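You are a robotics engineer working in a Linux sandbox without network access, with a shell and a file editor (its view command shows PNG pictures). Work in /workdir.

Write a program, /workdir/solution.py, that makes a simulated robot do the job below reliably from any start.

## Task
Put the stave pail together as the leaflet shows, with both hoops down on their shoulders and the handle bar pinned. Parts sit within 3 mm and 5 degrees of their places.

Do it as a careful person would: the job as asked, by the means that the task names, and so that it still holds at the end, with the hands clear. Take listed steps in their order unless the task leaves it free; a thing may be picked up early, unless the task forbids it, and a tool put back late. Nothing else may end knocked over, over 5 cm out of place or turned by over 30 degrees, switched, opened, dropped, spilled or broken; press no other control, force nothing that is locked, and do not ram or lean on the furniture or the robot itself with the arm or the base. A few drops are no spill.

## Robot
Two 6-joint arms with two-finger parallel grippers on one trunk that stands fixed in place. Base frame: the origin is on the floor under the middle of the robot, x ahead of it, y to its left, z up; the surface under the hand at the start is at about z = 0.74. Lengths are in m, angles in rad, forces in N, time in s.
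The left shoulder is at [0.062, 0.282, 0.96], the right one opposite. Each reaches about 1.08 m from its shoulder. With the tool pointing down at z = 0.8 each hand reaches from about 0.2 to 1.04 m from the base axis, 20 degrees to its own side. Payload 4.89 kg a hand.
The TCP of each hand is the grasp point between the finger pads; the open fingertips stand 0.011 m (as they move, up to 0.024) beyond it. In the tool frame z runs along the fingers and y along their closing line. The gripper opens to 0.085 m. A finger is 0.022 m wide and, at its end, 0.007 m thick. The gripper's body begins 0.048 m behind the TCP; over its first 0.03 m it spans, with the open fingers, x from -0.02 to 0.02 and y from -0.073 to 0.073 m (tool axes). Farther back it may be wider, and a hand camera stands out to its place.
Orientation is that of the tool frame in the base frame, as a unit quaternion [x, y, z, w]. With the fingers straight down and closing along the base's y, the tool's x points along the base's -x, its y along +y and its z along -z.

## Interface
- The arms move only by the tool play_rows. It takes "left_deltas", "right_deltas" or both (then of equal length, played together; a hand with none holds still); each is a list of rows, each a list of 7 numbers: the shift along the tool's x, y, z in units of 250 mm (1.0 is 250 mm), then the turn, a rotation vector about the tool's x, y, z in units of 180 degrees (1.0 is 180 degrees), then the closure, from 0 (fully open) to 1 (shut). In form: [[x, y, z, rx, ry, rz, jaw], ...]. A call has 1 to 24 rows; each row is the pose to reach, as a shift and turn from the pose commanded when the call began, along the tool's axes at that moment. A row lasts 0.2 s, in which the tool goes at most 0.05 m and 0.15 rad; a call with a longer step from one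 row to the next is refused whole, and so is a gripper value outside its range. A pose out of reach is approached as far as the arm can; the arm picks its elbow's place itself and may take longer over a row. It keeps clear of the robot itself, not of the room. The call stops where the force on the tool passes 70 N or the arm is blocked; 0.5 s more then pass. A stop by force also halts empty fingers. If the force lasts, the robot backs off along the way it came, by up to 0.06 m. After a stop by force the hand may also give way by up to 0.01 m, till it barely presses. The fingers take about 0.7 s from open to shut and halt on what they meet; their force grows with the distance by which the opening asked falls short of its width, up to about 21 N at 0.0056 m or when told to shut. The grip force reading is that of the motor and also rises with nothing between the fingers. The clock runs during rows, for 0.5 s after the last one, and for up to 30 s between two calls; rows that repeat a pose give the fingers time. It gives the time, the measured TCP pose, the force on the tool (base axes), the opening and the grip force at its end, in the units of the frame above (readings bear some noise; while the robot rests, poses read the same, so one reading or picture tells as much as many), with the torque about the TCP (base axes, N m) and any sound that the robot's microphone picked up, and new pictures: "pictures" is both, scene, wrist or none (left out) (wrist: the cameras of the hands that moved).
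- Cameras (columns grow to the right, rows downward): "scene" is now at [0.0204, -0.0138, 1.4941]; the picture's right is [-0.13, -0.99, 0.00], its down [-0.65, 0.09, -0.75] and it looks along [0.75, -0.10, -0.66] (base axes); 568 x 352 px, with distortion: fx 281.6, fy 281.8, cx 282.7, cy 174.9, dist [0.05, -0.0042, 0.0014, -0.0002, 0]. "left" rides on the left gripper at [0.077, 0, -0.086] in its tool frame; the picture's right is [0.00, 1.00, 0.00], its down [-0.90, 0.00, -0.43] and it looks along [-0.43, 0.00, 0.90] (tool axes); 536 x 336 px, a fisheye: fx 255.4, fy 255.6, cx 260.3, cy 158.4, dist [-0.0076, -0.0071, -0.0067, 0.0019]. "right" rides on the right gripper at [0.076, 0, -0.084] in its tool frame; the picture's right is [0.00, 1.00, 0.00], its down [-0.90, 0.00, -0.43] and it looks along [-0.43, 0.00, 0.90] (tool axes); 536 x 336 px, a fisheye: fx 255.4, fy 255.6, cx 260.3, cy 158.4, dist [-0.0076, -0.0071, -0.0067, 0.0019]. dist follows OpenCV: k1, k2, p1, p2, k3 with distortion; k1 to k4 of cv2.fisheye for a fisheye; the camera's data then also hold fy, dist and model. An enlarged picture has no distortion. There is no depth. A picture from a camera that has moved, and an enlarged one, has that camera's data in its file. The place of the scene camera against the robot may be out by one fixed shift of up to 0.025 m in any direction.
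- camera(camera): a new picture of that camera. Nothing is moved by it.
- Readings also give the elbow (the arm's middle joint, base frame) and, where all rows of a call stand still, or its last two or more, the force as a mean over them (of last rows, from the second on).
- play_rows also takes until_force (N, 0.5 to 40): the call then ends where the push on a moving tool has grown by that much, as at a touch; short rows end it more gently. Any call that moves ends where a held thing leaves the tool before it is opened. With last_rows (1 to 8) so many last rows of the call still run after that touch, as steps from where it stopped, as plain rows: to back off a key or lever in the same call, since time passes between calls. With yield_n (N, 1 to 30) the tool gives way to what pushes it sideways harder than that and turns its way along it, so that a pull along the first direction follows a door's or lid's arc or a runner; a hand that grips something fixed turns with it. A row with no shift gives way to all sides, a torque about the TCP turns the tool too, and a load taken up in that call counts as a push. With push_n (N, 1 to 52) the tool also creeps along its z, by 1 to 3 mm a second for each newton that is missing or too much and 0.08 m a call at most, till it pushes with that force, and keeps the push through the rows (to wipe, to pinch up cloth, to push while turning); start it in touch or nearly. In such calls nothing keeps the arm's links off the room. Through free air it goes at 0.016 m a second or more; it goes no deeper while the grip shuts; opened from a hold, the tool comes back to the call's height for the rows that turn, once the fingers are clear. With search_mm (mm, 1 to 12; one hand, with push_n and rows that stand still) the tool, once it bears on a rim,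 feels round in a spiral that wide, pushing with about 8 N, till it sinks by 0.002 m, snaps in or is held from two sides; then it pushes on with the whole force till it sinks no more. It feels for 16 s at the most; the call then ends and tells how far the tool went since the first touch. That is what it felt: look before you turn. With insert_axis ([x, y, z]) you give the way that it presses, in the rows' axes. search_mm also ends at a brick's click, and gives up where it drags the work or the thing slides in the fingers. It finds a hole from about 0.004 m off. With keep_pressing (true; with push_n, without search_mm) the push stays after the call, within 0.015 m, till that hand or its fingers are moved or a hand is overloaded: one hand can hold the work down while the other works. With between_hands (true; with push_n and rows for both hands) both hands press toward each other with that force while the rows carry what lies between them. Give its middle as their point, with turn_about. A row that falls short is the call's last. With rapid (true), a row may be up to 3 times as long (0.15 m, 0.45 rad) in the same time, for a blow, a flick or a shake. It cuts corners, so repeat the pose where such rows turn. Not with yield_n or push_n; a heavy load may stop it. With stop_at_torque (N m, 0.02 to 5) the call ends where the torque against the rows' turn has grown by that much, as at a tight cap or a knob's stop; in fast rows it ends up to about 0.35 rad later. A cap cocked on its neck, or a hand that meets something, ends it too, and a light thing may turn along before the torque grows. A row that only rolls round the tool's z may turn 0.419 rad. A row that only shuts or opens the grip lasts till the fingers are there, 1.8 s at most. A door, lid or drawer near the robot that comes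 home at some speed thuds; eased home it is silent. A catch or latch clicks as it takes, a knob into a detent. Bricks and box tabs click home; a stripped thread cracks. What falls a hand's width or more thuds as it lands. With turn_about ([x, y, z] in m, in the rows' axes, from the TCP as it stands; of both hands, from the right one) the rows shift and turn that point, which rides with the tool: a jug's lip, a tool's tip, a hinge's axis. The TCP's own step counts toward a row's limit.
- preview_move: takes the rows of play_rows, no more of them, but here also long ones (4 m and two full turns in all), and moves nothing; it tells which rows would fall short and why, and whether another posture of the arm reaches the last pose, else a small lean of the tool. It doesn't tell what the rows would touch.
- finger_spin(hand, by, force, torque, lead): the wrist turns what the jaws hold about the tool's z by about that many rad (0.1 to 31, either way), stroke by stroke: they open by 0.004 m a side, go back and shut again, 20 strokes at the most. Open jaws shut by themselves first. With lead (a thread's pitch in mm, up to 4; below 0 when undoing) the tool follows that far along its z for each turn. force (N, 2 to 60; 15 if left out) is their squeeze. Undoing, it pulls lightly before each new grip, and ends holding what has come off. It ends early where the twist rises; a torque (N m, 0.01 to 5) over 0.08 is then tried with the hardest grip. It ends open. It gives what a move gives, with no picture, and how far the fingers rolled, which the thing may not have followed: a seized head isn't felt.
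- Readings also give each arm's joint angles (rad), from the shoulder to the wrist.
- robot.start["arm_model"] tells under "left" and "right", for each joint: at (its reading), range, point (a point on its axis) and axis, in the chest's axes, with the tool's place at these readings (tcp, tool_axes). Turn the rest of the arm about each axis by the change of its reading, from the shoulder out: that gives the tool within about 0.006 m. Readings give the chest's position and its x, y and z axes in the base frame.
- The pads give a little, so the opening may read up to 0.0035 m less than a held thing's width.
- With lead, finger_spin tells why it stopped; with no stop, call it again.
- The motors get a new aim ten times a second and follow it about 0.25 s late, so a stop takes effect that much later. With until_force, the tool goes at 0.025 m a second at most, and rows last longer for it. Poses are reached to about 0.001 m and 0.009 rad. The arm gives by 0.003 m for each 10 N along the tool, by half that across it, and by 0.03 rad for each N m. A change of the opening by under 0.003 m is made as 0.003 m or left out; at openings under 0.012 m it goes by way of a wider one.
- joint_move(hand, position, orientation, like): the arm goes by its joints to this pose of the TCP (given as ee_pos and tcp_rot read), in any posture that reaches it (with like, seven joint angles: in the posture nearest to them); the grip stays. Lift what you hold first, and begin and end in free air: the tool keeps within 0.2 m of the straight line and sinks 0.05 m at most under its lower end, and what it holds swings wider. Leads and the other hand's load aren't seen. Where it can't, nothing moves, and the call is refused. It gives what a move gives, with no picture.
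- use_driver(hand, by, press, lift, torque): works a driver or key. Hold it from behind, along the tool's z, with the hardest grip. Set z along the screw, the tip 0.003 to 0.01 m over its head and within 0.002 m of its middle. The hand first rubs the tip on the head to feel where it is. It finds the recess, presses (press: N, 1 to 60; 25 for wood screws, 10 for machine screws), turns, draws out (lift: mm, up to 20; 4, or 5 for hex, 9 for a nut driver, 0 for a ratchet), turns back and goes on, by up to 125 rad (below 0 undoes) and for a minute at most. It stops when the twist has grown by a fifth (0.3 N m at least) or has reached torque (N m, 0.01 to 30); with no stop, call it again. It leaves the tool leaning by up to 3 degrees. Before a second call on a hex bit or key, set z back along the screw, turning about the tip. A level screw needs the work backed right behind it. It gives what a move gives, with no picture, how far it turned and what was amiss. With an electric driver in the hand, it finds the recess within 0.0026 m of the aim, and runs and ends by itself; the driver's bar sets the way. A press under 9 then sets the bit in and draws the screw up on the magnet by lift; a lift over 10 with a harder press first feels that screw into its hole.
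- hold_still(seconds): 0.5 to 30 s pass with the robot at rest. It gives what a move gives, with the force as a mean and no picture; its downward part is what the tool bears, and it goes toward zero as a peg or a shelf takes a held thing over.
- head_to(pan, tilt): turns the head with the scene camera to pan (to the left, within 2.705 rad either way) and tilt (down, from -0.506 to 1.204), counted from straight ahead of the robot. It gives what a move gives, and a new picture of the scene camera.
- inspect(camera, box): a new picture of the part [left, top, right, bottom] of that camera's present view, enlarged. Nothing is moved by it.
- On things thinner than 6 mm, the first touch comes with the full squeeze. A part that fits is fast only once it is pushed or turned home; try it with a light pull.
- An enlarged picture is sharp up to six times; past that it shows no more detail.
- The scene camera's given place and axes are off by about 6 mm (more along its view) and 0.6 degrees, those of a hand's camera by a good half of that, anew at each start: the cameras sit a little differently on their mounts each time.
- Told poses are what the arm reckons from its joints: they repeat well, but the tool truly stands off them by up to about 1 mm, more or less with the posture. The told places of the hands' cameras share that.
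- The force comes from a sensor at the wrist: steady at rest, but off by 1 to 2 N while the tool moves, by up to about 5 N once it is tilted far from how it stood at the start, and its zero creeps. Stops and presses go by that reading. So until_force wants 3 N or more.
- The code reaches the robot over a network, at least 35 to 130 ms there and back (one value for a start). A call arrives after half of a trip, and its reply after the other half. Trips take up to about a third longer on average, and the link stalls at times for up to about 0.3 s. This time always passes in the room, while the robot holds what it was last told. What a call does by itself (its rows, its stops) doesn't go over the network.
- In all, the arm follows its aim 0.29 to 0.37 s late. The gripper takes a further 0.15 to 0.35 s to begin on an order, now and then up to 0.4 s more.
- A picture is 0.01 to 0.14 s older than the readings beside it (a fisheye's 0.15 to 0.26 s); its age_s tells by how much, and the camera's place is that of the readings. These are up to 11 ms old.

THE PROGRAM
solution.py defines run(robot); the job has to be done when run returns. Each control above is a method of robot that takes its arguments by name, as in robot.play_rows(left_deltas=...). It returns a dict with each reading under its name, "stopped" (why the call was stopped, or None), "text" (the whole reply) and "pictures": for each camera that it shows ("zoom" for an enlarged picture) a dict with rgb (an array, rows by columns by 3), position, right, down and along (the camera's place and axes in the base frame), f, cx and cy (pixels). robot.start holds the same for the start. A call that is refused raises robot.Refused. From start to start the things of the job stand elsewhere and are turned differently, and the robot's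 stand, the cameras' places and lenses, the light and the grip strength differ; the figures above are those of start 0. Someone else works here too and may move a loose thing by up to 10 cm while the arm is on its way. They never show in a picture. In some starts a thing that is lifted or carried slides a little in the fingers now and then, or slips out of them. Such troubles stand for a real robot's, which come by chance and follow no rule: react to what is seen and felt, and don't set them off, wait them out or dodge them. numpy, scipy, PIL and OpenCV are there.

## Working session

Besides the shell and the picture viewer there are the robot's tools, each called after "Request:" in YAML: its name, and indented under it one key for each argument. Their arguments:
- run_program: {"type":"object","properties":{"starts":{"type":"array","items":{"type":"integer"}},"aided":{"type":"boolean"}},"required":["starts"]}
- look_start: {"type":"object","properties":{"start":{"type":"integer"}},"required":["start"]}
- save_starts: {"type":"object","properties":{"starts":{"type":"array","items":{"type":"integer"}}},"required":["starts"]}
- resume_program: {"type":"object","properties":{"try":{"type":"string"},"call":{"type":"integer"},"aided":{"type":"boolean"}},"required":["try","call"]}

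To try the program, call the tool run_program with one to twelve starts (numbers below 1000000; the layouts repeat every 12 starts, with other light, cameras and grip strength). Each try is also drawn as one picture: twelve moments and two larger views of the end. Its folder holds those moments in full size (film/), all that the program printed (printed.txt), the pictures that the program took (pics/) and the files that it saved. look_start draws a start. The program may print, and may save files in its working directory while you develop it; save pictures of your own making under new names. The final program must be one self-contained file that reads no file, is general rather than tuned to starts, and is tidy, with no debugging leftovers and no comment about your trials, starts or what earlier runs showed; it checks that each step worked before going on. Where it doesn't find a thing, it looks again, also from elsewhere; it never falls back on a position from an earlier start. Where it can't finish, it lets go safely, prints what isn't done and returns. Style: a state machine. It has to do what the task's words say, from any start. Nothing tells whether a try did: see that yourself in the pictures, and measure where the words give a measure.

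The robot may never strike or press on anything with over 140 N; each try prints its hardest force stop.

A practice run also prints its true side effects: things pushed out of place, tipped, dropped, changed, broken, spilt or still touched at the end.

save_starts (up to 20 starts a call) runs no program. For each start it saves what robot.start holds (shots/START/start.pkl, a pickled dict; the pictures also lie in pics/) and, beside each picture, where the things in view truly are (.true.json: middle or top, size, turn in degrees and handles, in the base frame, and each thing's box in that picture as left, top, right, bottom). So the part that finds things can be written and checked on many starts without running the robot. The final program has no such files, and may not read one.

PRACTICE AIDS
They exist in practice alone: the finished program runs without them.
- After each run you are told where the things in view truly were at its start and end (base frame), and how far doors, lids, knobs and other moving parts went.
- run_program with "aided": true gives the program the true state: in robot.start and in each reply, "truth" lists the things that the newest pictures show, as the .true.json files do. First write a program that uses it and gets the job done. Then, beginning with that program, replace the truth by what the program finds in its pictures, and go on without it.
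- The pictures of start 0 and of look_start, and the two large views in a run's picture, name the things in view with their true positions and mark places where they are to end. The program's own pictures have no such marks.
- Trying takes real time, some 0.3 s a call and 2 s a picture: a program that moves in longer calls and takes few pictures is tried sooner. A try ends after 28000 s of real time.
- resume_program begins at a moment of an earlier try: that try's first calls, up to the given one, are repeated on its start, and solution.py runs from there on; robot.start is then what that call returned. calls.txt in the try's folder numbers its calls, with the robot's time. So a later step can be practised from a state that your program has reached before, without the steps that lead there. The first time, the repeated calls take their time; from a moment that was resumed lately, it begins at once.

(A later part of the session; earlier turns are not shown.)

```bash
cd /workdir && sed -n 315,486p src/h_job.py
```

```text
            thing.T, thing.score = other_way.T, other_way.score
        if thing.score < SEEN:
            raise Trouble(f"the {NAMES[thing.kind]} is not where it should be")
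        if thing.kind in ("bar", "pin"):
            fit_lengthwise(thing, views, others, spread)

    def held(self, arm):
        return Unknown([arm.load], IN_HAND, arm.T @ pose(0.01 * EZ))

    def find_load(self, arm, views):
        """Find how the load lies in the hand, even if it has turned or slid there. Tells whether it is seen."""
        load, pads = arm.load, arm.T @ pose(0.01 * EZ)
        guesses = [load.at(load.T)]
        slips = [pose(z * EZ, rot(turn * EY)) for z in (0, 0.008) for turn in degrees(0, 7, 17, 32, 52)]
        slips += [turned(turn * axis) for axis in (EX, EZ) for turn in (0.3, -0.3)]
        others = [t for t in self.world.things if t is not load]
        if fit(guesses[0], views, others, COARSE[1:], IN_HAND, pads) < SURE + 0.1:
            guesses += [load.at(pads @ slip @ inv(pads) @ load.T) for slip in slips]
            for guess in guesses[1:]:
                fit(guess, views, others, COARSE, IN_HAND, pads)
        best = max(guesses, key=lambda guess: guess.score * guess.visible / (guess.visible + 20))
        if best.score > 0.3:
            load.T = best.T
            if load.kind in ("bar", "pin"):
                fit_lengthwise(load, views, others, IN_HAND, pads)
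            arm.grip = inv(arm.T) @ load.T
        return best.score > 0.3

    def measure_load(self, arm, with_pail=False):
        """Find how the load lies in the hand, and where the pail stands against it."""
        load, pail = arm.load, self.pail
        if with_pail:
            views = self.look(arm, np.vstack([load.skin[::20], pail.landmarks(load.kind)]), pail.points)
        else:
            views = self.look(arm, load.skin[::20])
        seen = self.find_load(arm, views)
        if with_pail:
            adjust([Unknown(pail.members, NUDGED)], views, self.world.things, (6, 4, 2.5))
        adjust([self.held(arm)] + (pail.unknowns if with_pail else []), views, self.world.things, FINE, "jitter")
        arm.grip = inv(arm.T) @ load.T
        if load.visible > 20 and not (seen and load.score > SEEN):
            raise Trouble(f"the {NAMES[load.kind]} is not seen in the hand")
        if with_pail and borne_out(pail.members) < FAINT:
            raise Trouble("the pail is not where it should be")

    def measure_bar(self):
        """Find the held bar, the stave that the other hand braces, and the rest of the pail."""
        arm, stave = self.arm, self.rig.other(self.arm).load
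        views = self.look(arm, np.vstack([arm.load.skin[::20], stave.skin[::40]]), self.pail.points)
        if not self.find_load(arm, views):
            raise Trouble("the handle bar is not seen in the hand")
        rest = [t for t in self.pail.members if t is not stave]
        unknowns = [self.held(arm), Unknown([stave], LEANING, stave.T), Unknown(rest, NUDGED)]
        adjust(unknowns, views, self.world.things, FINE, "jitter")
        for hand in self.rig.arms:
            hand.grip = inv(hand.T) @ hand.load.T

    def is_down(self):
        load = self.arm.load
        off = load.middle - apply(self.pail.place(self.slot), load.shape.middle)
        return off[2] < 2.5 * MM and np.linalg.norm(off) < 5 * MM

    def measure_pail(self, views):
        """Find the pail, and then each of its parts by itself."""
        pail, things = self.pail, self.world.things
        adjust([Unknown(pail.members, NUDGED)], views, things, COARSE[1:], "jitter")
        if borne_out(pail.members) < FAINT:
            raise Trouble("the pail is not where it should be")
        for slot, stave in pail.staves.items():
            tries = []
            for lean in (0, 0.03, 0.06, 0.09, -0.02):
                stave.T = pail.place(slot) @ turned(lean * EX)
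                tries.append((fit(stave, views, things, FINE, LEANING, stave.T) - 2 * abs(lean), stave.T))
            stave.T = max(tries, key=lambda pair: pair[0])[1]
        for hoop in pail.hoops.values():
            hoop.T = pail.place(hoop.kind)
            if fit(hoop, views, things, FINE, RESTING) < SURE:
                caught = hoop_on(pail.bottom, hoop.kind, views, [t for t in things if t is not hoop])
                hoop.T = caught.T if caught.score > hoop.score + 0.1 else hoop.T
        if "bar" in pail.parts:
            fit_lengthwise(pail.parts["bar"], views, things, FREE)
        if "pin" in pail.parts:
            pin = pail.parts["pin"]
            pin.T = shifted(pin.T, (pail.place("pin") - pin.T)[:3, 3] * [1, 1, 0])
        unknowns = [Unknown([t], LEANING, t.T) for t in pail.staves.values()]
        unknowns += [Unknown([t], RESTING if t.kind in HOOPS else FREE)
                     for t in pail.parts.values() if t.kind not in STAVE_LENGTH]
        adjust(unknowns + [Unknown([pail.bottom], FIXED)], views, things, FINE[1:], "jitter")

    # ---- planning

    def loose(self, *kinds):
        return [t for t in self.world.of_kind(*kinds) if t not in self.pail.members]

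    def seats(self):
        kind, free = self.pail.next_step()
        seats = self.pail.seats(kind, free)
        if kind == "bar":
            holds = plan_holds(self.world, self.rig.arms, self.pail.parts[0], brace_grasps())
            seats = [Seat(kind, seat.way, hold.cost, hold) for seat in seats for hold in holds]
        if kind == "pin":
            eye, hole = self.rig.lens("scene").pose[:3, 3], apply(self.pail.place("pin"), PIN_SHAFT * EZ)
            sight = np.vstack([np.linspace(hole + up * EZ, eye, 150) for up in (0.0, 0.03)])
            seats = [Seat(kind, seat.way, sight=sight) for seat in seats]
        return seats

    def clearing(self, planner, *what):
        """The state that begins what the planner proposes for making room, or None."""
        plan = self.clearings < CLEARINGS and planner(self.world, self.rig.arms, *what)
        if not plan:
            return None
        self.plan, self.clearings = plan, self.clearings + 1
        return getattr(self, plan.action)

    def set_aside(self, things):
        """The state that begins to get one of the things into the open, or None."""
        self.after_parking = self.clear_site
        return self.clearing(plan_clearing, things, self.loose(*GRASPS))

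    def mending(self):
        """The state that puts right a fitted part which is off its place, or None."""
        pail = self.pail
        self.slot = max(pail.staves, key=pail.stray, default=None)
        if pail.staves and pail.stray(self.slot) > (ASTRAY if pail.between_steps else ASKEW):
            return self.spread if self.slot in LONG_SLOTS and pail.hoops else self.straighten
        self.slot = max(pail.hoops, key=pail.stray, default=None)
        if pail.hoops and pail.stray(self.slot) > ASKEW:
            return self.press_hoop
        self.slot = "bar"
        if "bar" in pail.parts and pail.shortfall(pail.parts["bar"]) > SLID:
            return self.slide_bar
        return None

    # ---- states

    def survey(self):
        rig, world = self.rig, self.world
        if self.setbacks > SETBACKS:
            return self.finish
        if world.things:
            self.go_home()
        else:
            rig.aim_head(0.8 * EX + world.table_z * EZ)
            world.table = find_table(list(rig.lenses.values()), world.table_z)
        views = []
        for aside in (0.0, -0.05):
            views += self.tour(aside)
            if not world.things:
                world.table = find_table(views, world.table_z)
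            survey = Survey(world, views, self.pail.members if self.pail else ())
            survey.update()
            if not survey.missing(*GRASPS):
                break
        if survey.missing("bottom"):
            raise Trouble("the pail's bottom is not found")
        bottom = world.of_kind("bottom")[0]
        if not self.pail or self.pail.bottom is not bottom:
            self.pail = Pail(bottom)
        self.pail.take_stock(world)
        offsets = 0.018 * np.array([0 * EX, EX, -EX, EY, -EY])
        place_camera(world, [rig.aim_head(bottom.middle)], (30, 20, 12, 8, 5, 4), offsets)
        tiles = [bottom.middle + cuboid((-0.15, 0.15), (y - 0.12, y + 0.12), (0, 0.15)) for y in (-0.25, 0, 0.25)]
        place_camera(world, [view for tile in tiles for view in rig.zoom("scene", tile)], (5, 3, 2, 1.5))
        return self.clear_site

    def clear_site(self):
        """Parts go aside that lie where the pail is to stand, or that it would hem in."""
        world, arms, pail = self.world, self.rig.arms, self.pail
        shift = np.zeros(3) if pail.parts else plan_site(world, arms, pail.bottom)
        parts = self.loose(*GRASPS)
        for part in parts:
            skin = part.skin - pail.bottom.T[:3, 3]
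```

```bash
cd /workdir && ls src dev; wc -l src/*; head -5 runs/053_start88/calls.txt | cut -c1-400; grep -n -i "left the tool\|stopped" runs/053_start88/calls.txt | cut -c1-300 | head
```

```text
dev:
__pycache__
built_036.py
built_038.py
built_043.py
built_050.py
built_053.py
cal007.pkl
cal007b.pkl
cal007c.pkl
chk.py
colstat.py
common.py
devrun.py
dry.py
dryall
ed.py
ends.py
ev.py
evall
explore_lib.py
found0.pkl
found1.pkl
found10.pkl
found11.pkl
found2.pkl
found3.pkl
found4.pkl
found5.pkl
found6.pkl
found7.pkl
found8.pkl
found9.pkl
fresh.py
leafpose.py
lg
oracle10.pkl
oracle10.py
pat.py
queue.json
raw.py
rect.py
reg.py
regall
regress.py
res.npy
sheet.py
show.py
sm
spoilbar.py
t1.py
t10.py
t11.py
t12.py
t13.py
t14.py
t15.py
t16.py
t17.py
t18.py
t19.py
t2.py
t20.py
t21.py
t22.py
t23.py
t24.py
t25.py
t26.py
t3.py
t30.py
t31.py
t32.py
t33.py
t34.py
t35.py
t36.py
t37.py
t38.py
t4.py
t40.py
t5.py
t6.py
t7.py
t8.py
t9.py
top.py
tp.py
truth0.pkl
truth1.pkl
truth10.pkl
truth11.pkl
truth2.pkl
truth3.pkl
truth4.pkl
truth5.pkl
truth6.pkl
truth7.pkl
truth8.pkl
truth9.pkl
zs.py

src:
__pycache__
a_geom.py
b_camera.py
c_shapes.py
d_fit.py
e_motion.py
f_grasp.py
g_find.py
h_job.py
      0 src/__pycache__
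    170 src/a_geom.py
     97 src/b_camera.py
    324 src/c_shapes.py
    276 src/d_fit.py
    341 src/e_motion.py
    524 src/f_grasp.py
    428 src/g_find.py
    794 src/h_job.py
   2954 total
1 1.1 s head_to
2 1.1 s camera
3 3.4 s play_rows
4 4.8 s play_rows
5 4.9 s camerawc: src/__pycache__: Is a directory
```

```bash
cd /workdir && cat src/g_find.py
```

```text
from f_grasp import *  # dev

# ----------------------------------------------------- finding what is there

class Grid:
    """Square cells over a rectangle of the table, into which pictures are swept at a chosen height."""

    def __init__(self, rectangle, step):
        self.low, self.step = rectangle[0], step
        blocks = np.ceil((rectangle[1] - rectangle[0]) / step / 8).astype(int)
        self.size = tuple(8 * blocks)
        self.coarse = self.points(8 * np.moveaxis(np.indices(blocks + 2), 0, -1) - 4.5, 0.0)

    def points(self, cells, z):
        xy = self.low + self.step * np.asarray(cells)
        return np.concatenate([xy, z + 0 * xy[..., :1]], -1)

    def cells(self, pts):
        cells = np.round((pts[..., :2] - self.low) / self.step).astype(int)
        return tuple(np.clip(cells, 0, np.subtract(self.size, 1)).T)

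    def pixels(self, view, z):
        return cv2.resize(view.project(self.coarse + z * EZ).astype(np.float32), None, fx=8, fy=8)[8:-8, 8:-8]

    def sweep(self, view, image, z):
        return cv2.remap(image, self.pixels(view, z), None, cv2.INTER_LINEAR)


def find_table(views, z):
    """The rectangle of the green top, as its least and greatest x and y."""
    grid = Grid(np.array([[0.2, -1.0], [1.5, 1.0]]), 5 * MM)
    green = sum(grid.sweep(v, np.minimum(colours(v)[..., TABLE], unmasked(v)), z) / 255 for v in views)
    seen = sum(grid.sweep(v, unmasked(v), z) / 255 for v in views)
    top = cv2.morphologyEx((green > 0.3 * seen + 0.1).astype(np.uint8), cv2.MORPH_OPEN, np.ones((5, 5)))
    labels, _ = ndimage.label(cv2.dilate(top, np.ones((9, 9))))
    cells = np.argwhere((labels == np.bincount(labels[top > 0], minlength=2).argmax()) & (top > 0))
    if len(cells) < 8000:
        raise Trouble("the table is not in sight")
    return grid.points(np.percentile(cells, [0.1, 99.9], axis=0), z)[:, :2]


@cached
def edge_image(view):
    """Per pixel, in 127ths: how clearly an edge runs there, as a vector at twice the angle of its normal."""
    channels = contrast(view).astype(np.float32) / 128
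    gx, gy = cv2.Sobel(channels, -1, 1, 0), cv2.Sobel(channels, -1, 0, 1)
    xx, yy, xy = (gx * gx).sum(2), (gy * gy).sum(2), (gx * gy).sum(2)
    size = np.sqrt(xx + yy) + 1e-3
    clear = ramp(size, 0.7, 3) * ramp(size / cv2.dilate(size, np.ones((3, 3))), 0.55, 0.9)
    return (127 * cv2.merge([xx - yy, 2 * xy]) * (clear / size ** 2)[..., None]).astype(np.int8)


class Layer:
    """The level edges and a tint on which the views agree, within a range of heights."""

    def __init__(self, grid, views, heights, known, tint):
        self.grid = grid
        sums = np.zeros((len(heights),) + grid.size + (4,), np.float32)
        for view in views:
            free = cv2.erode(unmasked(view) * (1 - silhouette(view, known)), np.ones((5, 5))) / np.float32(255)
            image = np.dstack([edge_image(view) / np.float32(127), tint(colours(view)) / np.float32(255), free])
            image[..., :3] *= free[..., None]
            along = np.gradient(grid.pixels(view, heights[0]), axis=0).view(np.complex64)
            back = np.conj(along / (np.abs(along) + 1e-9)) ** 2
            for total, z in zip(sums, heights):
                swept = grid.sweep(view, image, z)
                swept.view(np.complex64)[..., :1] *= back
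                total += swept
        sums /= sums[..., 3:] + 2
        best = np.hypot(sums[..., 0], sums[..., 1]).argmax(0)
        self.edges = np.take_along_axis(sums, best[None, ..., None], 0)[0, ..., :2].copy()
        self.height = np.asarray(heights)[best]
        self.tint = sums[..., 2].max(0)

    def matches(self, outline, turns, count, tinted=False):
        """Where an outline, given as a closed line of points, lies on the edges: (merit, flat pose), best first."""
        step = self.grid.step
        reach = math.ceil(np.linalg.norm(outline, axis=1).max() / step) + 1
        ends = np.vstack([outline, outline[:1]]) @ [1, 1j] / step
        sides = [np.linspace(a, b, math.ceil(2 * abs(b - a)), endpoint=False) for a, b in zip(ends, ends[1:])]
        line = np.concatenate(sides)
        along = np.conj(np.gradient(line))
        edges = np.pad(self.edges, ((reach, reach), (reach, reach), (0, 0)))
        merit, angle = np.zeros(self.grid.size), np.zeros(self.grid.size)
        for turn in turns:
            spin = np.exp(1j * turn)
            cells = np.round((line * spin).view(float).reshape(-1, 2)).astype(int) + reach
            template = np.zeros((2 * reach + 1,) * 2 + (2,), np.float32)
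            normals = -(along / np.abs(along) / spin) ** 2 / len(line)
            np.add.at(template, tuple(cells.T), normals.view(float).reshape(-1, 2))
            found = cv2.matchTemplate(edges, template, cv2.TM_CCORR)
            if tinted:
                inside = cv2.fillConvexPoly(np.zeros(template.shape[:2], np.float32), cv2.convexHull(cells[:, ::-1]), 1)
                found *= 0.15 + 0.85 * cv2.filter2D(self.tint, -1, inside / inside.sum())
            angle[found > merit] = turn
            merit = np.maximum(merit, found)
        peaks = np.argwhere((merit == ndimage.maximum_filter(merit, 11)) & (merit > 0.04))
        peaks = sorted(map(tuple, peaks), key=lambda cell: -merit[cell])[:count]
        return [(merit[cell], pose(self.grid.points(cell, 0.0), rot(angle[cell] * EZ))) for cell in peaks]

    def level(self, flat, outline):
        """The height of the edges under an outline."""
        cells = self.grid.cells(apply(flat, layers(*[(outline * [t, 1], 0) for t in np.linspace(0.1, 0.9, 9)])))
        return np.average(self.height[cells], weights=(self.edges[cells] ** 2).sum(1) + 1e-6)


def rectangle(length, width):
    return np.array([[-1, -1], [1, -1], [1, 1], [-1, 1]]) * [length / 2, width / 2]


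def pine(classes):
    return classes[..., PINE]


def paper(classes):
    return 255 - np.maximum(classes[..., WOOD], classes[..., TABLE])


def red(classes):
    return classes[..., RED]


def nearest_views(thing, views, count=10):
    showing = [v for v in views if sample(unmasked(v), v.project(thing.middle[None]))[0] > 250]
    return sorted(showing, key=lambda v: np.linalg.norm(v.pose[:3, 3] - thing.middle))[:count]


def core(thing):
    """Points well inside a thing that is all of one piece."""
    shape = thing.shape
    return apply(thing.T, shape.middle + 0.6 * (shape.sparse[::3] - shape.middle))


def crown(stave):
    """Points inside the top of a stave."""
    heights = STAVE_LENGTH[stave.kind] - np.array([5, 9, 13]) * MM
    return apply(stave.T, cuboid(np.linspace(-11, 11, 5) * MM, (5 * MM,), heights))


def share(points, views, colour):
    """How much of what lies at the points shows this class of colour."""
    pixels = [(v, v.project(points)) for v in views]
    shown = [sample(colours(v), px)[sample(unmasked(v), px) > 250, colour] for v, px in pixels]
    return np.concatenate(shown + [[0]]).mean() / 255


def clashes(thing, others):
    close = [o for o in others if np.linalg.norm(o.middle - thing.middle) < o.shape.radius + thing.shape.radius]
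    return any((o.shape.depths(apply(inv(o.T), core(thing))).min(1) < 0).mean() > 0.15 for o in close)


def turned_over(thing):
    """The thing in the poses that look much like its own."""
    about_middle = lambda turn: thing.T @ pose(thing.shape.middle, rot(turn)) @ pose(-thing.shape.middle)
    if thing.kind in STAVE_LENGTH:
        return [thing.at(about_middle(math.pi * axis)) for axis in (EX, EY, EZ)]
    if thing.kind == "bottom":
        return [thing.at(about_middle(side * FACET / 3 * EZ)) for side in (1, -1)]
    return []


COUNTS = {"bottom": 1, "wide": 1, "narrow": 1, "short": 10, "long": 2, "bar": 1, "pin": 1,
          "rack": 2, "block": 1, "leaflet": 1}
FAINT, SEEN, SURE, CERTAIN = 0.25, 0.4, 0.52, 0.6


def freedom(world, thing):
    """How a thing may differ from its pose. One that rests on the table is put exactly there and can only slide."""
    stave = thing.kind in STAVE_LENGTH
    if thing.kind == "pin" and abs(thing.T[2, 2]) < 0.15:
        level = frame(thing.T[:3, 2] * [1, 1, 0], EZ)
    elif stave and thing.T[2, 1] > math.cos(0.015):
        level = laid_flat(world, thing)[:3, :3]
    elif tilt_of(thing.T) < 0.015:
        level = rot(yaw_of(thing.T) * EZ)
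    else:
        return FREE
    thing.T = centred(thing.kind, thing.middle, level).T
    height = thing.skin[:, 2].min() - (world.ground(thing.middle) if stave else world.table_z)
    if height > 4 * MM:
        return UPRIGHT
    thing.T = shifted(thing.T, -height * EZ)
    return FLAT


def right_way_round(world, thing, views, others):
    """The likeliest of the poses that look much alike; one that rests flat is likelier than one that doesn't."""
    guesses = [thing.at(thing.T)] + turned_over(thing)
    guesses += [g.at(laid_flat(world, g)) for g in guesses if g.kind in STAVE_LENGTH and g.T[2, 1] > 0.92]

    def merit(guess):
        spread = freedom(world, guess)
        fit(guess, views, others, COARSE[1:], spread)
        sunk = max(0.0, world.table_z - 1.5 * MM - guess.skin[:, 2].min())
        return likeness(guess, views, others) - 15 * sunk + 0.05 * (spread == FLAT)

    return max(guesses, key=merit)


def hoop_on(bottom, kind, views, others):
    """The best fit of a hoop that has caught at any height on the staves."""
    guesses = [Thing(kind, shifted(bottom.T, z * EZ)) for z in np.arange(HOOP_Z[kind], STAVE_TOP + 7 * MM, 7 * MM)]
    return max(guesses, key=lambda guess: fit(guess, views, others, COARSE, (0.002, 0.002, 0.01, 0.1, 0.1, 1e-6)))


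class Survey:
    """Brings the world up to date with a set of views. The things in `joined` can only move as one."""

    def __init__(self, world, views, joined=()):
        self.world, self.views, self.joined = world, views, joined
        self.grid = Grid(world.table + [[0.005, 0.05], [-0.04, -0.05]], 2.5 * MM)

    def update(self):
        for step in (self.find_pail, self.drop_gone, self.find_furniture, self.calibrate, self.find_standing_staves,
                     self.calibrate, self.find_rings, self.find_lying_staves, self.find_small_things, self.find_pin,
                     self.find_leaning_staves, self.calibrate, self.review, self.note_clutter):
            step()

    def unknowns(self):
        joined = [t for t in self.joined if t in self.world.things]
        loose = [Unknown([t], freedom(self.world, t)) for t in self.world.things if t not in joined]
        return loose + [Unknown(joined, FLAT)] if joined else loose

    def share(self, thing, colour, points=core):
        return share(points(thing), nearest_views(thing, self.views), colour)

    def is_there(self, thing):
        judge(thing, outlines(thing, nearest_views(thing, self.views), self.world.things))
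        if thing.kind in STAVE_LENGTH and thing in self.joined:
            return thing.visible < 60 or self.share(thing, PINE, crown) > 0.65
        least = SURE if thing.kind in SLENDER and thing not in self.joined else FAINT
        return thing.visible < 60 or thing.score > least

    def find_pail(self):
        """If the joined things are not where they were, look for them as one wherever a rim shows."""
        def guess(T):
            group = [t.at(T @ inv(self.joined[0].T) @ t.T) for t in self.joined]
            adjust([Unknown(group, FLAT)], nearest_views(group[0], self.views, 6), reaches=COARSE)
            return group

        if len(self.joined) > 1:
            start = self.joined[0].T
            groups = [guess(start)]
            if borne_out(groups[0]) < SEEN:
                rims = self.layer(range(5, 30, 5), (), paper).matches(polygon(RIM - MM, 48), [0], 30)
                places = [pose([*T[:2, 3], start[2, 3]], start[:3, :3]) for _, T in rims]
                places = [T for T in places if gap(T, start)[0] < 0.13][:3]
                groups += [guess(T @ turned(yaw * EZ)) for T in places for yaw in degrees(0, 8, 16, 24)]
            best = max(groups, key=borne_out)
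            for thing, found in zip(self.joined, best if borne_out(best) > SEEN else ()):
                thing.T = found.T

    def drop_gone(self):
        self.calibrate()
        self.world.things = list(filter(self.is_there, self.world.things))

    def missing(self, *kinds):
        return sum(COUNTS[kind] - len(self.world.of_kind(kind)) for kind in kinds)

    def wanted(self, *kinds):
        """How many more of these kinds are looked for: the missing ones, and better finds for the doubtful ones."""
        doubtful = [t for t in self.world.of_kind(*kinds) if t.score < CERTAIN and t not in self.joined]
        return self.missing(*kinds) + len(doubtful)

    def layer(self, heights, known, tint):
        return Layer(self.grid, self.views, self.world.table_z + np.array(heights) * MM, known, tint)

    def standing(self, kind, flat, height=0.0):
        return Thing(kind, shifted(flat, (self.world.table_z + height) * EZ))

    def best(self, guesses, spread=FREE, reaches=COARSE):
        """Fit each guess to the pictures and give the one that they bear out best."""
        views = nearest_views(guesses[0], self.views)
        for guess in guesses:
            fit(guess, views, self.world.things, reaches, spread)
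        return max(guesses, key=lambda guess: guess.score)

    def right_way_round(self, thing):
        return right_way_round(self.world, thing, nearest_views(thing, self.views), self.world.things)

    def admit(self, finds, least=SEEN):
        things = self.world.things
        for thing in sorted(finds, key=lambda t: -t.score - t.shape.radius * 3):
            if thing.score > least and self.wanted(thing.kind) and not clashes(thing, things):
                things.append(thing)
                if self.missing(thing.kind) < 0:
                    things.remove(min(set(self.world.of_kind(thing.kind)) - set(self.joined), key=lambda t: t.score))

    def find_furniture(self):
        layer = self.layer(range(5, 30, 5), self.world.things, paper)
        front = rectangle(0.04, LEAFLET[0]) + [0.02, 0]
        found = layer.matches(front, np.radians(range(-40, 41, 2)), 3 * self.missing("leaflet"), True)
        self.admit([self.best([self.standing("leaflet", T)], FLAT, (20, 15, 10, 6, 4, 3)) for _, T in found], FAINT)
        found = layer.matches(rectangle(*2 * RACK[:2]), np.radians(range(0, 180, 5)), 3 * self.missing("rack"))
        self.admit([self.best([self.standing("rack", T)], FLAT) for _, T in found], FAINT)

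    def find_rings(self):
        layer = self.layer(range(5, 30, 5), self.world.of_kind("bottom", *HOOPS, *STAVE_LENGTH), paper)
        kinds = [kind for kind in ("bottom", *HOOPS) if self.missing(kind)]
        yaws = {kind: (0,) if kind in HOOPS else (0, 0.17, 0.35) for kind in kinds}
        rings = [self.best([self.standing(kind, T @ turned(yaw * EZ)) for yaw in yaws[kind]], FLAT)
                 for _, T in layer.matches(polygon(0.08, 48), [0], len(kinds) + 1) for kind in kinds]
        for ring in sorted(rings, key=lambda t: -t.score):
            hollow = self.share(ring, TABLE) > 0.15
            apart = all(gap(ring.T, other.T)[0] > 0.03 for other in self.world.of_kind("bottom", *HOOPS))
            if apart and hollow == (ring.kind in HOOPS) and ring.score > FAINT and self.missing(ring.kind):
                self.world.things.append(ring)
        for kind in HOOPS if len(self.joined) > FACETS else []:
            if self.missing(kind):
                bottom = self.joined[0]
                self.admit([hoop_on(bottom, kind, nearest_views(bottom, self.views), self.world.things)])

    def find_standing_staves(self):
        finds, top = [], rectangle(0.038, 0.009)
        for kind, length in STAVE_LENGTH.items():
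            layer = self.layer(length / MM + np.array([-2, 2.5, 7]), self.world.of_kind(*STAVE_LENGTH), pine)
            for _, T in layer.matches(top, np.radians(range(0, 180, 15)), 6 * self.wanted(kind), True):
                foot = np.clip(layer.level(T, top) + 2 * MM - length - self.world.table_z, 0, FLOOR)
                guesses = [self.standing(kind, T @ turned(a * EZ) @ pose(-5 * MM * EY), foot) for a in (0, math.pi)]
                if share(core(guesses[0]), self.views, WOOD) > 0.75:
                    finds.append(self.best(guesses, UPRIGHT))
        self.admit(finds)

    def find_lying_staves(self):
        layer = self.layer(range(5, 50, 5), self.world.of_kind("leaflet", *STAVE_LENGTH), pine)
        finds = []
        rolls_by_width = {0.039: (0,), 0.029: (-45, 45), 0.018: (-105, -75)}
        for kind, (width, rolls) in itertools.product(STAVE_LENGTH, rolls_by_width.items()):
            outline = rectangle(STAVE_LENGTH[kind], width)
            for _, T in layer.matches(outline, np.radians(range(0, 180, 4)), 2 * self.wanted(kind), True):
                middle = T[:3, 3] + layer.level(T, outline) * EZ
                lying = T[:3, :3] @ frame(EX, EY)
                guesses = [centred(kind, middle, lying @ rot(roll * EZ)) for roll in np.radians(rolls)]
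                if self.share(guesses[0], WOOD) > 0.75:
                    finds.append(self.best(guesses))
        finds = [self.right_way_round(t) for t in finds if t.score > 0.3 and self.share(t, PINE) > 0.72]
        self.admit(finds, SURE)

    def find_small_things(self):
        layer = self.layer(range(5, 30, 5), self.world.things, red)
        h, head = BAR_SIDE / 2, 15 * MM
        side = np.array([[-BAR_END, head], [BAR_NECK, head], [BAR_NECK, h], [BAR_END, h]])
        outline = np.vstack([side, side[::-1] * [1, -1]])
        found = layer.matches(outline, np.radians(range(0, 360, 4)), 3 * self.missing("bar"))
        self.admit([self.best([self.standing("bar", T @ turned(a * EZ), h) for a in (0, math.pi)]) for _, T in found])
        outline = rectangle(2 * BLOCK[0], 2 * BLOCK[0])
        found = layer.matches(outline, np.radians(range(0, 90, 10)), 3 * self.missing("block"))
        self.admit([self.best([self.standing("block", T)], FLAT) for _, T in found])

    def find_pin(self):
        layer = self.layer(range(5, 55, 8), self.world.of_kind("leaflet"), red)
        redness = cv2.blur(layer.tint, (5, 5))
        spot = self.grid.points(np.unravel_index(redness.argmax(), redness.shape), self.world.table_z)
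        head = (PIN_SHAFT + PIN_HEAD / 2) * EZ
        lying = [frame(heading(a), EZ) for a in np.arange(12) * math.pi / 6]
        guesses = [Thing("pin", pose(spot + PIN_HEAD_R * EZ - R @ head, R)) for R in lying] + [Thing("pin", pose(spot))]
        self.admit([self.best(guesses, (0.01, 0.01, 0.004, 0.1, 0.1, 0.4))])

    def leftovers(self):
        """Clouds of points that no view sees through and that the known things don't account for."""
        world, leaflets = self.world, self.world.of_kind("leaflet")
        grid, heights = Grid(world.table + [[0.01], [-0.02]], 5 * MM), world.table_z + np.arange(7, 200, 5) * MM
        votes = np.zeros((len(heights),) + grid.size + (3,), np.float32)
        for view in self.views:
            seen = unmasked(view)
            ground = view.on_plane(np.dstack(np.indices(seen.shape)[::-1]), world.table_z)[..., :2]
            over_table = np.all((ground > world.table[0] + 0.01) & (ground < world.table[1] - 0.01), -1)
            solid = colours(view)[..., [WOOD, RED]].max(2)
            odd = np.where(silhouette(view, leaflets), colours(view)[..., PINE], solid * over_table)
            odd *= 1 - cv2.dilate(silhouette(view, [t for t in world.things if t not in leaflets]), np.ones((5, 5)))
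            image = np.minimum(np.dstack([255 - cv2.dilate(solid, np.ones((3, 3))), odd, seen]), seen[..., None])
            for total, z in zip(votes, heights):
                total += grid.sweep(view, image, z)
        clear, odd, seen = np.moveaxis(votes, -1, 0)
        solid = (clear < 0.08 * seen) & (odd > 0.2 * seen + 255)
        cells = np.argwhere(solid)
        points = grid.points(cells[:, 1:], heights[cells[:, :1]])
        for leaflet in leaflets:
            solid[tuple(cells.T)] = leaflet.shape.depths(apply(inv(leaflet.T), points))[:, 0] > 6 * MM
        labels = ndimage.label(solid)[0][tuple(cells.T)]
        clouds = [points[labels == k] for k, size in enumerate(np.bincount(labels)) if k and size > 50]
        return [cloud for cloud in clouds if cloud[:, 2].min() < world.table_z + 0.05]

    def find_leaning_staves(self):
        finds = []
        for cloud in self.leftovers() if self.wanted(*STAVE_LENGTH) else []:
            centre = cloud.mean(0)
            along, across, _ = np.linalg.svd(cloud - centre, full_matrices=False)[2]
            along *= math.copysign(1, along[2])
            low, high = np.percentile((cloud - centre) @ along, [1, 99])
            for kind, length in STAVE_LENGTH.items():
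                if self.wanted(kind) and high - low > 0.05:
                    middles = (low + length / 2, (low + high) / 2, high - length / 2)
                    guesses = [centred(kind, centre + t * along, frame(along, across) @ rot(roll * EZ))
                               for t in middles for roll in (0, 0.8, 1.6, 2.4)]
                    finds.append(self.right_way_round(self.best(guesses, reaches=(14, 10) + COARSE)))
        self.admit(finds, SURE)

    def calibrate(self):
        """Fit all things and the cameras' mounts together."""
        adjust(self.unknowns(), self.views, reaches=(6, 4, 3, 2, 1.5, 1.5), camera="mount")

    def review(self):
        """Settle which way round each thing is, now that all that hides it is known."""
        things = self.world.things
        adjust(self.unknowns(), self.views, (), FINE, "jitter")
        for k, thing in enumerate(things):
            if thing not in self.joined:
                others = things[:k] + things[k + 1:]
                thing.T = right_way_round(self.world, thing, nearest_views(thing, self.views, 14), others).T
                freedom(self.world, thing)

    def note_clutter(self):
        points = np.vstack(self.leftovers() + [np.zeros((0, 3))])
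        for leaflet in self.world.of_kind("leaflet"):
            points = points[leaflet.shape.depths(apply(inv(leaflet.T), points))[:, 0] > 0.035]
        self.world.clutter = thinned(points, 8 * MM)


def place_camera(world, views, reaches, offsets=((0, 0, 0),)):
    """Find a camera's mount from the known things, setting out from each of the offsets."""
    mount, tries = views[0].mount, []
    start = mount.T
    for offset in offsets:
        mount.T = shifted(start, offset)
        scores = adjust([Unknown(world.things, FIXED)], views, reaches=reaches, camera="mount")
        tries.append((np.mean(scores), mount.T))
    mount.T = max(tries, key=lambda pair: pair[0])[1]
```

```bash
cd /workdir && cat src/e_motion.py
```

```text
from d_fit import *  # dev

# ---------------------------------------------------------------- the robot

class Trouble(Exception):
    """A step did not go as planned; looking again may mend it."""


class Arm:
    def __init__(self, side, start):
        chest = pose(start["chest position"], tidy(np.array(start["chest axes"]).T))
        self.side = side
        self.kin = Kinematics(start["arm_model"][side], chest)
        self.base = apply(chest, self.kin.base * self.kin.mirror)
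        self.opening = OPEN
        self.load = self.grip = None
        self.trail = []
        self.read(start)

    def read(self, reply):
        value = lambda name: np.array(reply[self.side + "_" + name], float)
        self.T = pose(value("ee_pos"), Rotation.from_quat(value("tcp_rot")).as_matrix())
        self.width, self.force = float(value("gripper_width")), value("force")
        self.balls = arm_balls(self.kin.forward(value("joint angles")[Kinematics.JOINTS])[1])[0]
        if self.load:
            self.load.T = self.T @ self.grip

    def reaches(self, poses):
        return self.kin.inverse(poses)[1].all()

    def joints(self, T):
        return self.kin.inverse(T)[0][0]

    def holding(self, T):
        """The tool pose that brings the load to T."""
        return T @ inv(self.grip)


class Rig:
    """The robot's controls in terms of poses in the base frame."""

    def __init__(self, robot):
        self.robot = robot
        self.arms = [Arm(side, robot.start) for side in ("left", "right")]
        self.mounts = {"left": Mount(0.004, 0.007), "right": Mount(0.004, 0.007), "scene": Mount(0.02, 0.012)}
        self.lenses = {name: self.view(name, robot.start["pictures"][name]) for name in self.mounts}
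        self.lens_poses = {arm.side: inv(arm.T) @ self.lenses[arm.side].told for arm in self.arms}

    def other(self, arm):
        return self.arms[1 - self.arms.index(arm)]

    def absorb(self, reply):
        for arm in self.arms:
            arm.read(reply)
        return reply["stopped"]

    def play(self, arm, poses, **options):
        """Run through the poses and come to rest on the last. Gives the reason of a stop, or None."""
        poses = list(poses) + [poses[-1]]
        for k in range(0, len(poses), 24):
            rows = [[*(d[:3] / 0.25), *(d[3:] / math.pi), 1 - arm.opening / OPEN]
                    for d in (twist(arm.T, T) for T in poses[k:k + 24])]
            try:
                reply = self.robot.play_rows(**{arm.side + "_deltas": np.array(rows).tolist()}, **options)
            except self.robot.Refused as refusal:
                raise Trouble(f"a move was refused: {refusal}")
            way = [arm.T] + poses[k:k + 24]
            stop = self.absorb(reply)
            arm.trail += way[:np.argmin([np.dot(gap(T, arm.T), (1, 0.1)) for T in way]) + 1]
            if stop:
                return stop
        return None

    def run(self, arm, poses, **options):
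        stop = self.play(arm, poses, **options)
        if stop:
            raise Trouble(stop)

    def slide(self, arm, *goals, step=0.02):
        """Straight lines through free air."""
        self.run(arm, straight([arm.T, *goals], step))

    def withdraw(self, arm, *goals):
        """Straight lines out into free air, from where there is no way to retrace."""
        try:
            self.slide(arm, *goals)
        finally:
            arm.trail = []

    def feel(self, arm, *goals, force=4.0, step=0.005):
        """Straight lines that end at a touch. Tells whether there was one."""
        stop = self.play(arm, straight([arm.T, *goals], step), until_force=force)
        if stop and "as much as was asked" not in stop:
            raise Trouble(stop)
        return bool(stop)

    def set_jaws(self, arm, opening):
        arm.opening = min(opening, OPEN)
        self.play(arm, [arm.T])

    def aim_head(self, target):
        x, y, z = target - self.lenses["scene"].pose[:3, 3]
        reply = self.robot.head_to(pan=math.atan2(y, x), tilt=min(math.atan2(-z, math.hypot(x, y)), 1.2))
        self.absorb(reply)
        return self.picture("scene")

    def view(self, camera, picture):
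        return View(picture, self.mounts[camera], [(arm.T, arm.width) for arm in self.arms],
                    [ball for arm in self.arms for ball in zip(arm.balls, 1.15 * BALL_RADII)])

    def picture(self, camera):
        self.lenses[camera] = self.view(camera, self.robot.camera(camera=camera)["pictures"][camera])
        return self.lenses[camera]

    def lens(self, camera):
        """The camera as it now stands, without a new picture."""
        lens = self.lenses[camera]
        for arm in self.arms:
            if arm.side == camera:
                lens.told = arm.T @ self.lens_poses[camera]
        return lens

    def zoom(self, camera, points, margin=0.012):
        """An enlarged picture of the points, as a list of one view, or of none if they are out of sight."""
        lens = self.lens(camera)
        px = lens.project(points)
        px = px[lens.inside(px) & ((points - lens.pose[:3, 3]) @ lens.pose[:3, 2] > 0)]
        if len(px) < max(1, len(points) // 5):
            return []
        border = margin * lens.focal[0] / np.linalg.norm(points.mean(0) - lens.pose[:3, 3])
        low, high = px.min(0) - border, px.max(0) + border
        half = np.minimum(np.maximum((high - low) / 2, max(high - low) / 3.2), lens.size / 2 - 1)
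        half = np.maximum(half, 30)
        centre = np.clip((low + high) / 2, half, lens.size - 1 - half)
        box = np.r_[centre - half, centre + half].round().astype(int).tolist()
        view = self.view(camera, self.robot.inspect(camera=camera, box=box)["pictures"]["zoom"])
        if "gain" in lens.cache:
            view.cache["gain"] = lens.cache["gain"]
        return [view]


def straight(poses, step):
    rows = []
    for A, B in zip(poses, poses[1:]):
        shift, turn = gap(A, B)
        n = max(1, math.ceil(max(shift / step, turn / min(0.12, 6 * step))))
        rows += [between(A, B, k / n) for k in range(1, n + 1)]
    return rows


# ------------------------------------------------------- clearance and routes

class World:
    """What is known of the table and of all that is on it."""

    def __init__(self):
        self.table_z = 0.74
        self.table = np.array([[0.0, -9.0], [9.0, 9.0]])
        self.things = []
        self.clutter = np.zeros((0, 3))
        self.drags = []

    def room_gaps(self, pts):
        """Distances to the table top and to the walls behind the table and to its right."""
        return np.minimum(pts[..., 2] - self.table_z,
                          np.minimum(self.table[1, 0] - pts[..., 0], pts[..., 1] - self.table[0, 1]) + 0.05)

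    def of_kind(self, *kinds):
        return [t for t in self.things if t.kind in kinds]

    def ground(self, point):
        """The height at which a stave would stand there."""
        in_rack = any(np.all(np.abs(apply(inv(rack.T), point)[:2]) < RACK[:2]) for rack in self.of_kind("rack"))
        return self.table_z + RACK[2] * in_rack

    def changed(self, gone=(), come=()):
        world = copy.copy(self)
        world.things = [t for t in self.things if t not in gone] + list(come)
        return world


MARGIN = 0.025


class Space:
    """The clearance of an arm among the things. `beside` is the other arm, where it is to count."""

    def __init__(self, world, skip=(), beside=None):
        self.world = world
        clouds = [t.skin for t in world.things if t not in skip] + [world.clutter, TRUNK]
        self.balls, self.radii = TRUNK, np.full(len(TRUNK), TRUNK_RADIUS)
        if beside:
            clouds.append(apply(beside.T, gripper_skin(round(beside.width / MM))))
            self.balls, self.radii = np.vstack([TRUNK, beside.balls]), np.r_[self.radii, BALL_RADII]
        self.points = np.vstack(clouds)
        self.tree = cKDTree(self.points, balanced_tree=False, compact_nodes=False)

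    def near(self, pts, cap):
        return np.minimum(self.tree.query(pts, distance_upper_bound=cap)[0], cap)

    def load_gap(self, shape, T, cap=MARGIN):
        return self.near(apply(T, shape.sparse), cap).min()

    def hand_gap(self, T, width, cap=MARGIN):
        """The gripper against the things."""
        local = apply(inv(T), self.points)
        local = local[(local[:, 2] < 0.025 + cap) & (np.abs(local[:, 1]) < 0.075 + cap)
                      & (np.abs(local[:, 0] - 0.023) < 0.08 + cap) & (local[:, 2] > -0.205 - cap)]
        slim = (local[:, 2] > cap - 0.075) & (np.abs(local[:, 0]) > 0.02 + cap)
        return gripper_gaps(local[~slim], width).min(initial=cap)

    def arm_gaps(self, kin, q, width, cap=MARGIN):
        """For rows of joint angles: the links against everything, and the gripper against the robot."""
        T, links = kin.forward(q)
        balls = arm_balls(links)
        gaps = np.minimum(self.near(balls, cap + 0.07), self.world.room_gaps(balls)) - BALL_RADII
        foreign = np.linalg.norm(balls[:, 1:, None] - self.balls, axis=3) - BALL_RADII[1:, None] - self.radii
        robot = np.concatenate([balls[:, :13], np.broadcast_to(self.balls, (len(T),) + self.balls.shape)], 1)
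        hand = gripper_gaps((robot - T[:, None, :3, 3]) @ T[:, :3, :3], width) - np.r_[BALL_RADII[:13], self.radii]
        return np.minimum(np.minimum(gaps.min(1), foreign.min((1, 2))), np.minimum(hand.min(1), cap))

    def gaps(self, kin, q, width, carried=None):
        """For rows of joint angles: the least clearance of all, and the height of the lowest point over the table."""
        T = kin.forward(q)[0]
        place = lambda pts: pts @ T[:, :3, :3].transpose(0, 2, 1) + T[:, None, :3, 3]
        corners = gripper_corners(width)
        body = place(corners.reshape(-1, 3))
        gaps = self.arm_gaps(kin, q, width)
        if carried is not None:
            load = place(carried)
            body = np.concatenate([body, load], 1)
            robot = np.linalg.norm(load[:, ::10, None] - self.balls, axis=3) - self.radii
            gaps = np.minimum(gaps, np.minimum(self.near(load, MARGIN).min(1), robot.min((1, 2))))
        gaps = np.minimum(gaps, self.world.room_gaps(body).min(1))
        radii = np.linalg.norm(corners[:, -1] - corners[:, 0], axis=1) / 2
        rough = (self.near(place(corners.mean(1)), MARGIN + radii.max()) - radii).min(1)
        for k in np.nonzero(rough < gaps)[0]:
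            gaps[k] = min(gaps[k], self.hand_gap(T[k], width))
        return gaps, body[..., 2].min(1) - self.world.table_z


class Route:
    """A way for one arm through free air, made of straight pieces in joint space."""

    CRUISE = 0.15
    WEIGHTS = np.array([3, 3, 2.5, 1.3, 1.3, 1])

    def __init__(self, space, arm, goal):
        self.space, self.arm, self.kin = space, arm, arm.kin
        self.width = arm.width if arm.load else max(arm.width, arm.opening)
        self.carried = apply(arm.grip, arm.load.shape.sparse) if arm.load else None
        self.ends = np.array([arm.T, goal])
        self.joints = self.kin.inverse(self.ends)[0]
        self.end_gaps, self.end_heights = space.gaps(self.kin, self.joints, self.width, self.carried)

    def piece(self, a, b, fineness=0.015):
        T = self.kin.forward(np.linspace(a, b, 7))[0]
        length = sum(max(shift + 0.15 * turn, 0.3 * turn) for shift, turn in map(gap, T, T[1:]))
        return np.linspace(a, b, max(2, math.ceil(length / fineness) + 1))

    def clear(self, q, high, widening):
        """Whether the rows keep the margin; near its ends the way may be as tight and as low as they are."""
        gaps, heights = self.space.gaps(self.kin, q, self.width, self.carried)
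        away = self.kin.forward(q)[0][:, None, :3, 3] - self.ends[:, :3, 3]
        eased = np.minimum(self.end_gaps, np.maximum(self.end_gaps - 3 * MM, 0.6 * self.end_gaps)) - 0.5 * MM
        need = np.minimum((eased + widening * np.linalg.norm(away, axis=2)).min(1), MARGIN - MM)
        floor = (self.end_heights - 0.02 + 1.2 * np.linalg.norm(away[..., :2], axis=2)).min(1)
        return (gaps >= need) & ((heights >= np.minimum(floor, self.CRUISE)) | (not high))

    def waypoints(self, count):
        """The two ends, raised and drawn-in poses near them, and random postures between those."""
        raised = [shifted(T, up * EZ + back * unit((self.arm.base - T[:3, 3]) * [1, 1, 0]))
                  for T in self.ends for up in (0.06, 0.12, 0.2) for back in (0, 0.06, 0.15)]
        raised += [shifted(T, up * EZ + 0.025 * heading(a)) for T in self.ends for up in (0.05, 0.14) for a in range(6)]
        q, ok = self.kin.inverse(raised)
        pool = np.vstack([self.joints, q[ok], self.kin.inverse(home_pose(self.arm))[0]])
        random = np.random.default_rng(count)
        a, b = pool[random.integers(len(pool), size=(2, count))]
        mixed = a + random.random((count, 6)) * (b - a) + random.normal(0, 0.15, (count, 6))
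        back, ok = self.kin.inverse(self.kin.forward(mixed)[0])
        return np.vstack([pool, mixed[ok & (np.abs(back - mixed).max(1) < 0.01)]])

    def blocked(self, a, b, rules):
        """A posture on the piece that is not clear, or None."""
        rows = self.piece(a, b)
        for some in (rows[1::4], rows):
            bad = some[~self.clear(some, *rules)]
            if len(bad):
                return bad[len(bad) // 2]
        return None

    def search(self, count, patience, *rules):
        """Try the shortest chain of waypoints; a blocked piece makes all pieces that pass near there dearer."""
        q = self.waypoints(count)
        q = q[self.clear(q, *rules) | (np.arange(len(q)) < 2)]
        spans = (q - q[:, None]) * self.WEIGHTS
        lengths = np.linalg.norm(spans, axis=2) + 1e-6
        cost, tried = lengths + 0.25, np.eye(len(q), dtype=bool)
        for _ in range(patience):
            before = csgraph.dijkstra(cost, indices=1, return_predecessors=True)[1]
            if before[0] < 0:
                break
            path = [0]
            while path[-1] != 1:
                path.append(before[path[-1]])
            untried = [(a, b) for a, b in zip(path, path[1:]) if not tried[a, b]]
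            if not untried:
                return q[path]
            a, b = untried[-1]
            tried[a, b] = tried[b, a] = True
            bad = self.blocked(q[a], q[b], rules)
            if bad is not None:
                to = ((bad - q) * self.WEIGHTS)[:, None]
                share = np.clip((to * spans).sum(2) / lengths ** 2, 0, 1)[..., None]
                cost += ~tried * np.exp(-((to - share * spans) ** 2).sum(2) / 0.1)
                cost[a, b] = cost[b, a] = 0
        return None

    def rows(self):
        for attempt in ((10, 60, True, 0.08), (20, 80, False, 0.03), (120, 300, False, 0.01)):
            path = self.search(*attempt)
            if path is not None:
                break
        else:
            raise Trouble(f"the {self.arm.side} arm finds no free way")
        rows = []
        for a, b in zip(path, path[1:]):
            q = self.piece(a, b)
            T = self.kin.forward(q)[0]
            gaps = self.space.gaps(self.kin, q, self.width, self.carried)[0]
            steps = np.array(list(map(gap, T, T[1:])))
            pace = np.clip(np.minimum(gaps[1:], gaps[:-1]) / MARGIN, 0.4, 1)
            time = np.r_[0, np.cumsum(np.maximum(steps[:, 0] / 0.042, steps[:, 1] / 0.13) / pace)]
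            marks = np.linspace(0, time[-1], math.ceil(time[-1]) + 1)[1:]
            rows += list(self.kin.forward(a + np.outer(np.interp(marks, time, np.linspace(0, 1, len(q))), b - a))[0])
        return rows[:-1] + [self.ends[1]]


def home_pose(arm):
    """Drawn back and aside, so that the camera sees the middle of the table beside the fingers."""
    return pose([0.46, 0.43 * arm.kin.sign, 1.15], rot(0.3 * arm.kin.sign * EZ) @ rot(-0.2 * EY) @ DOWN)
```

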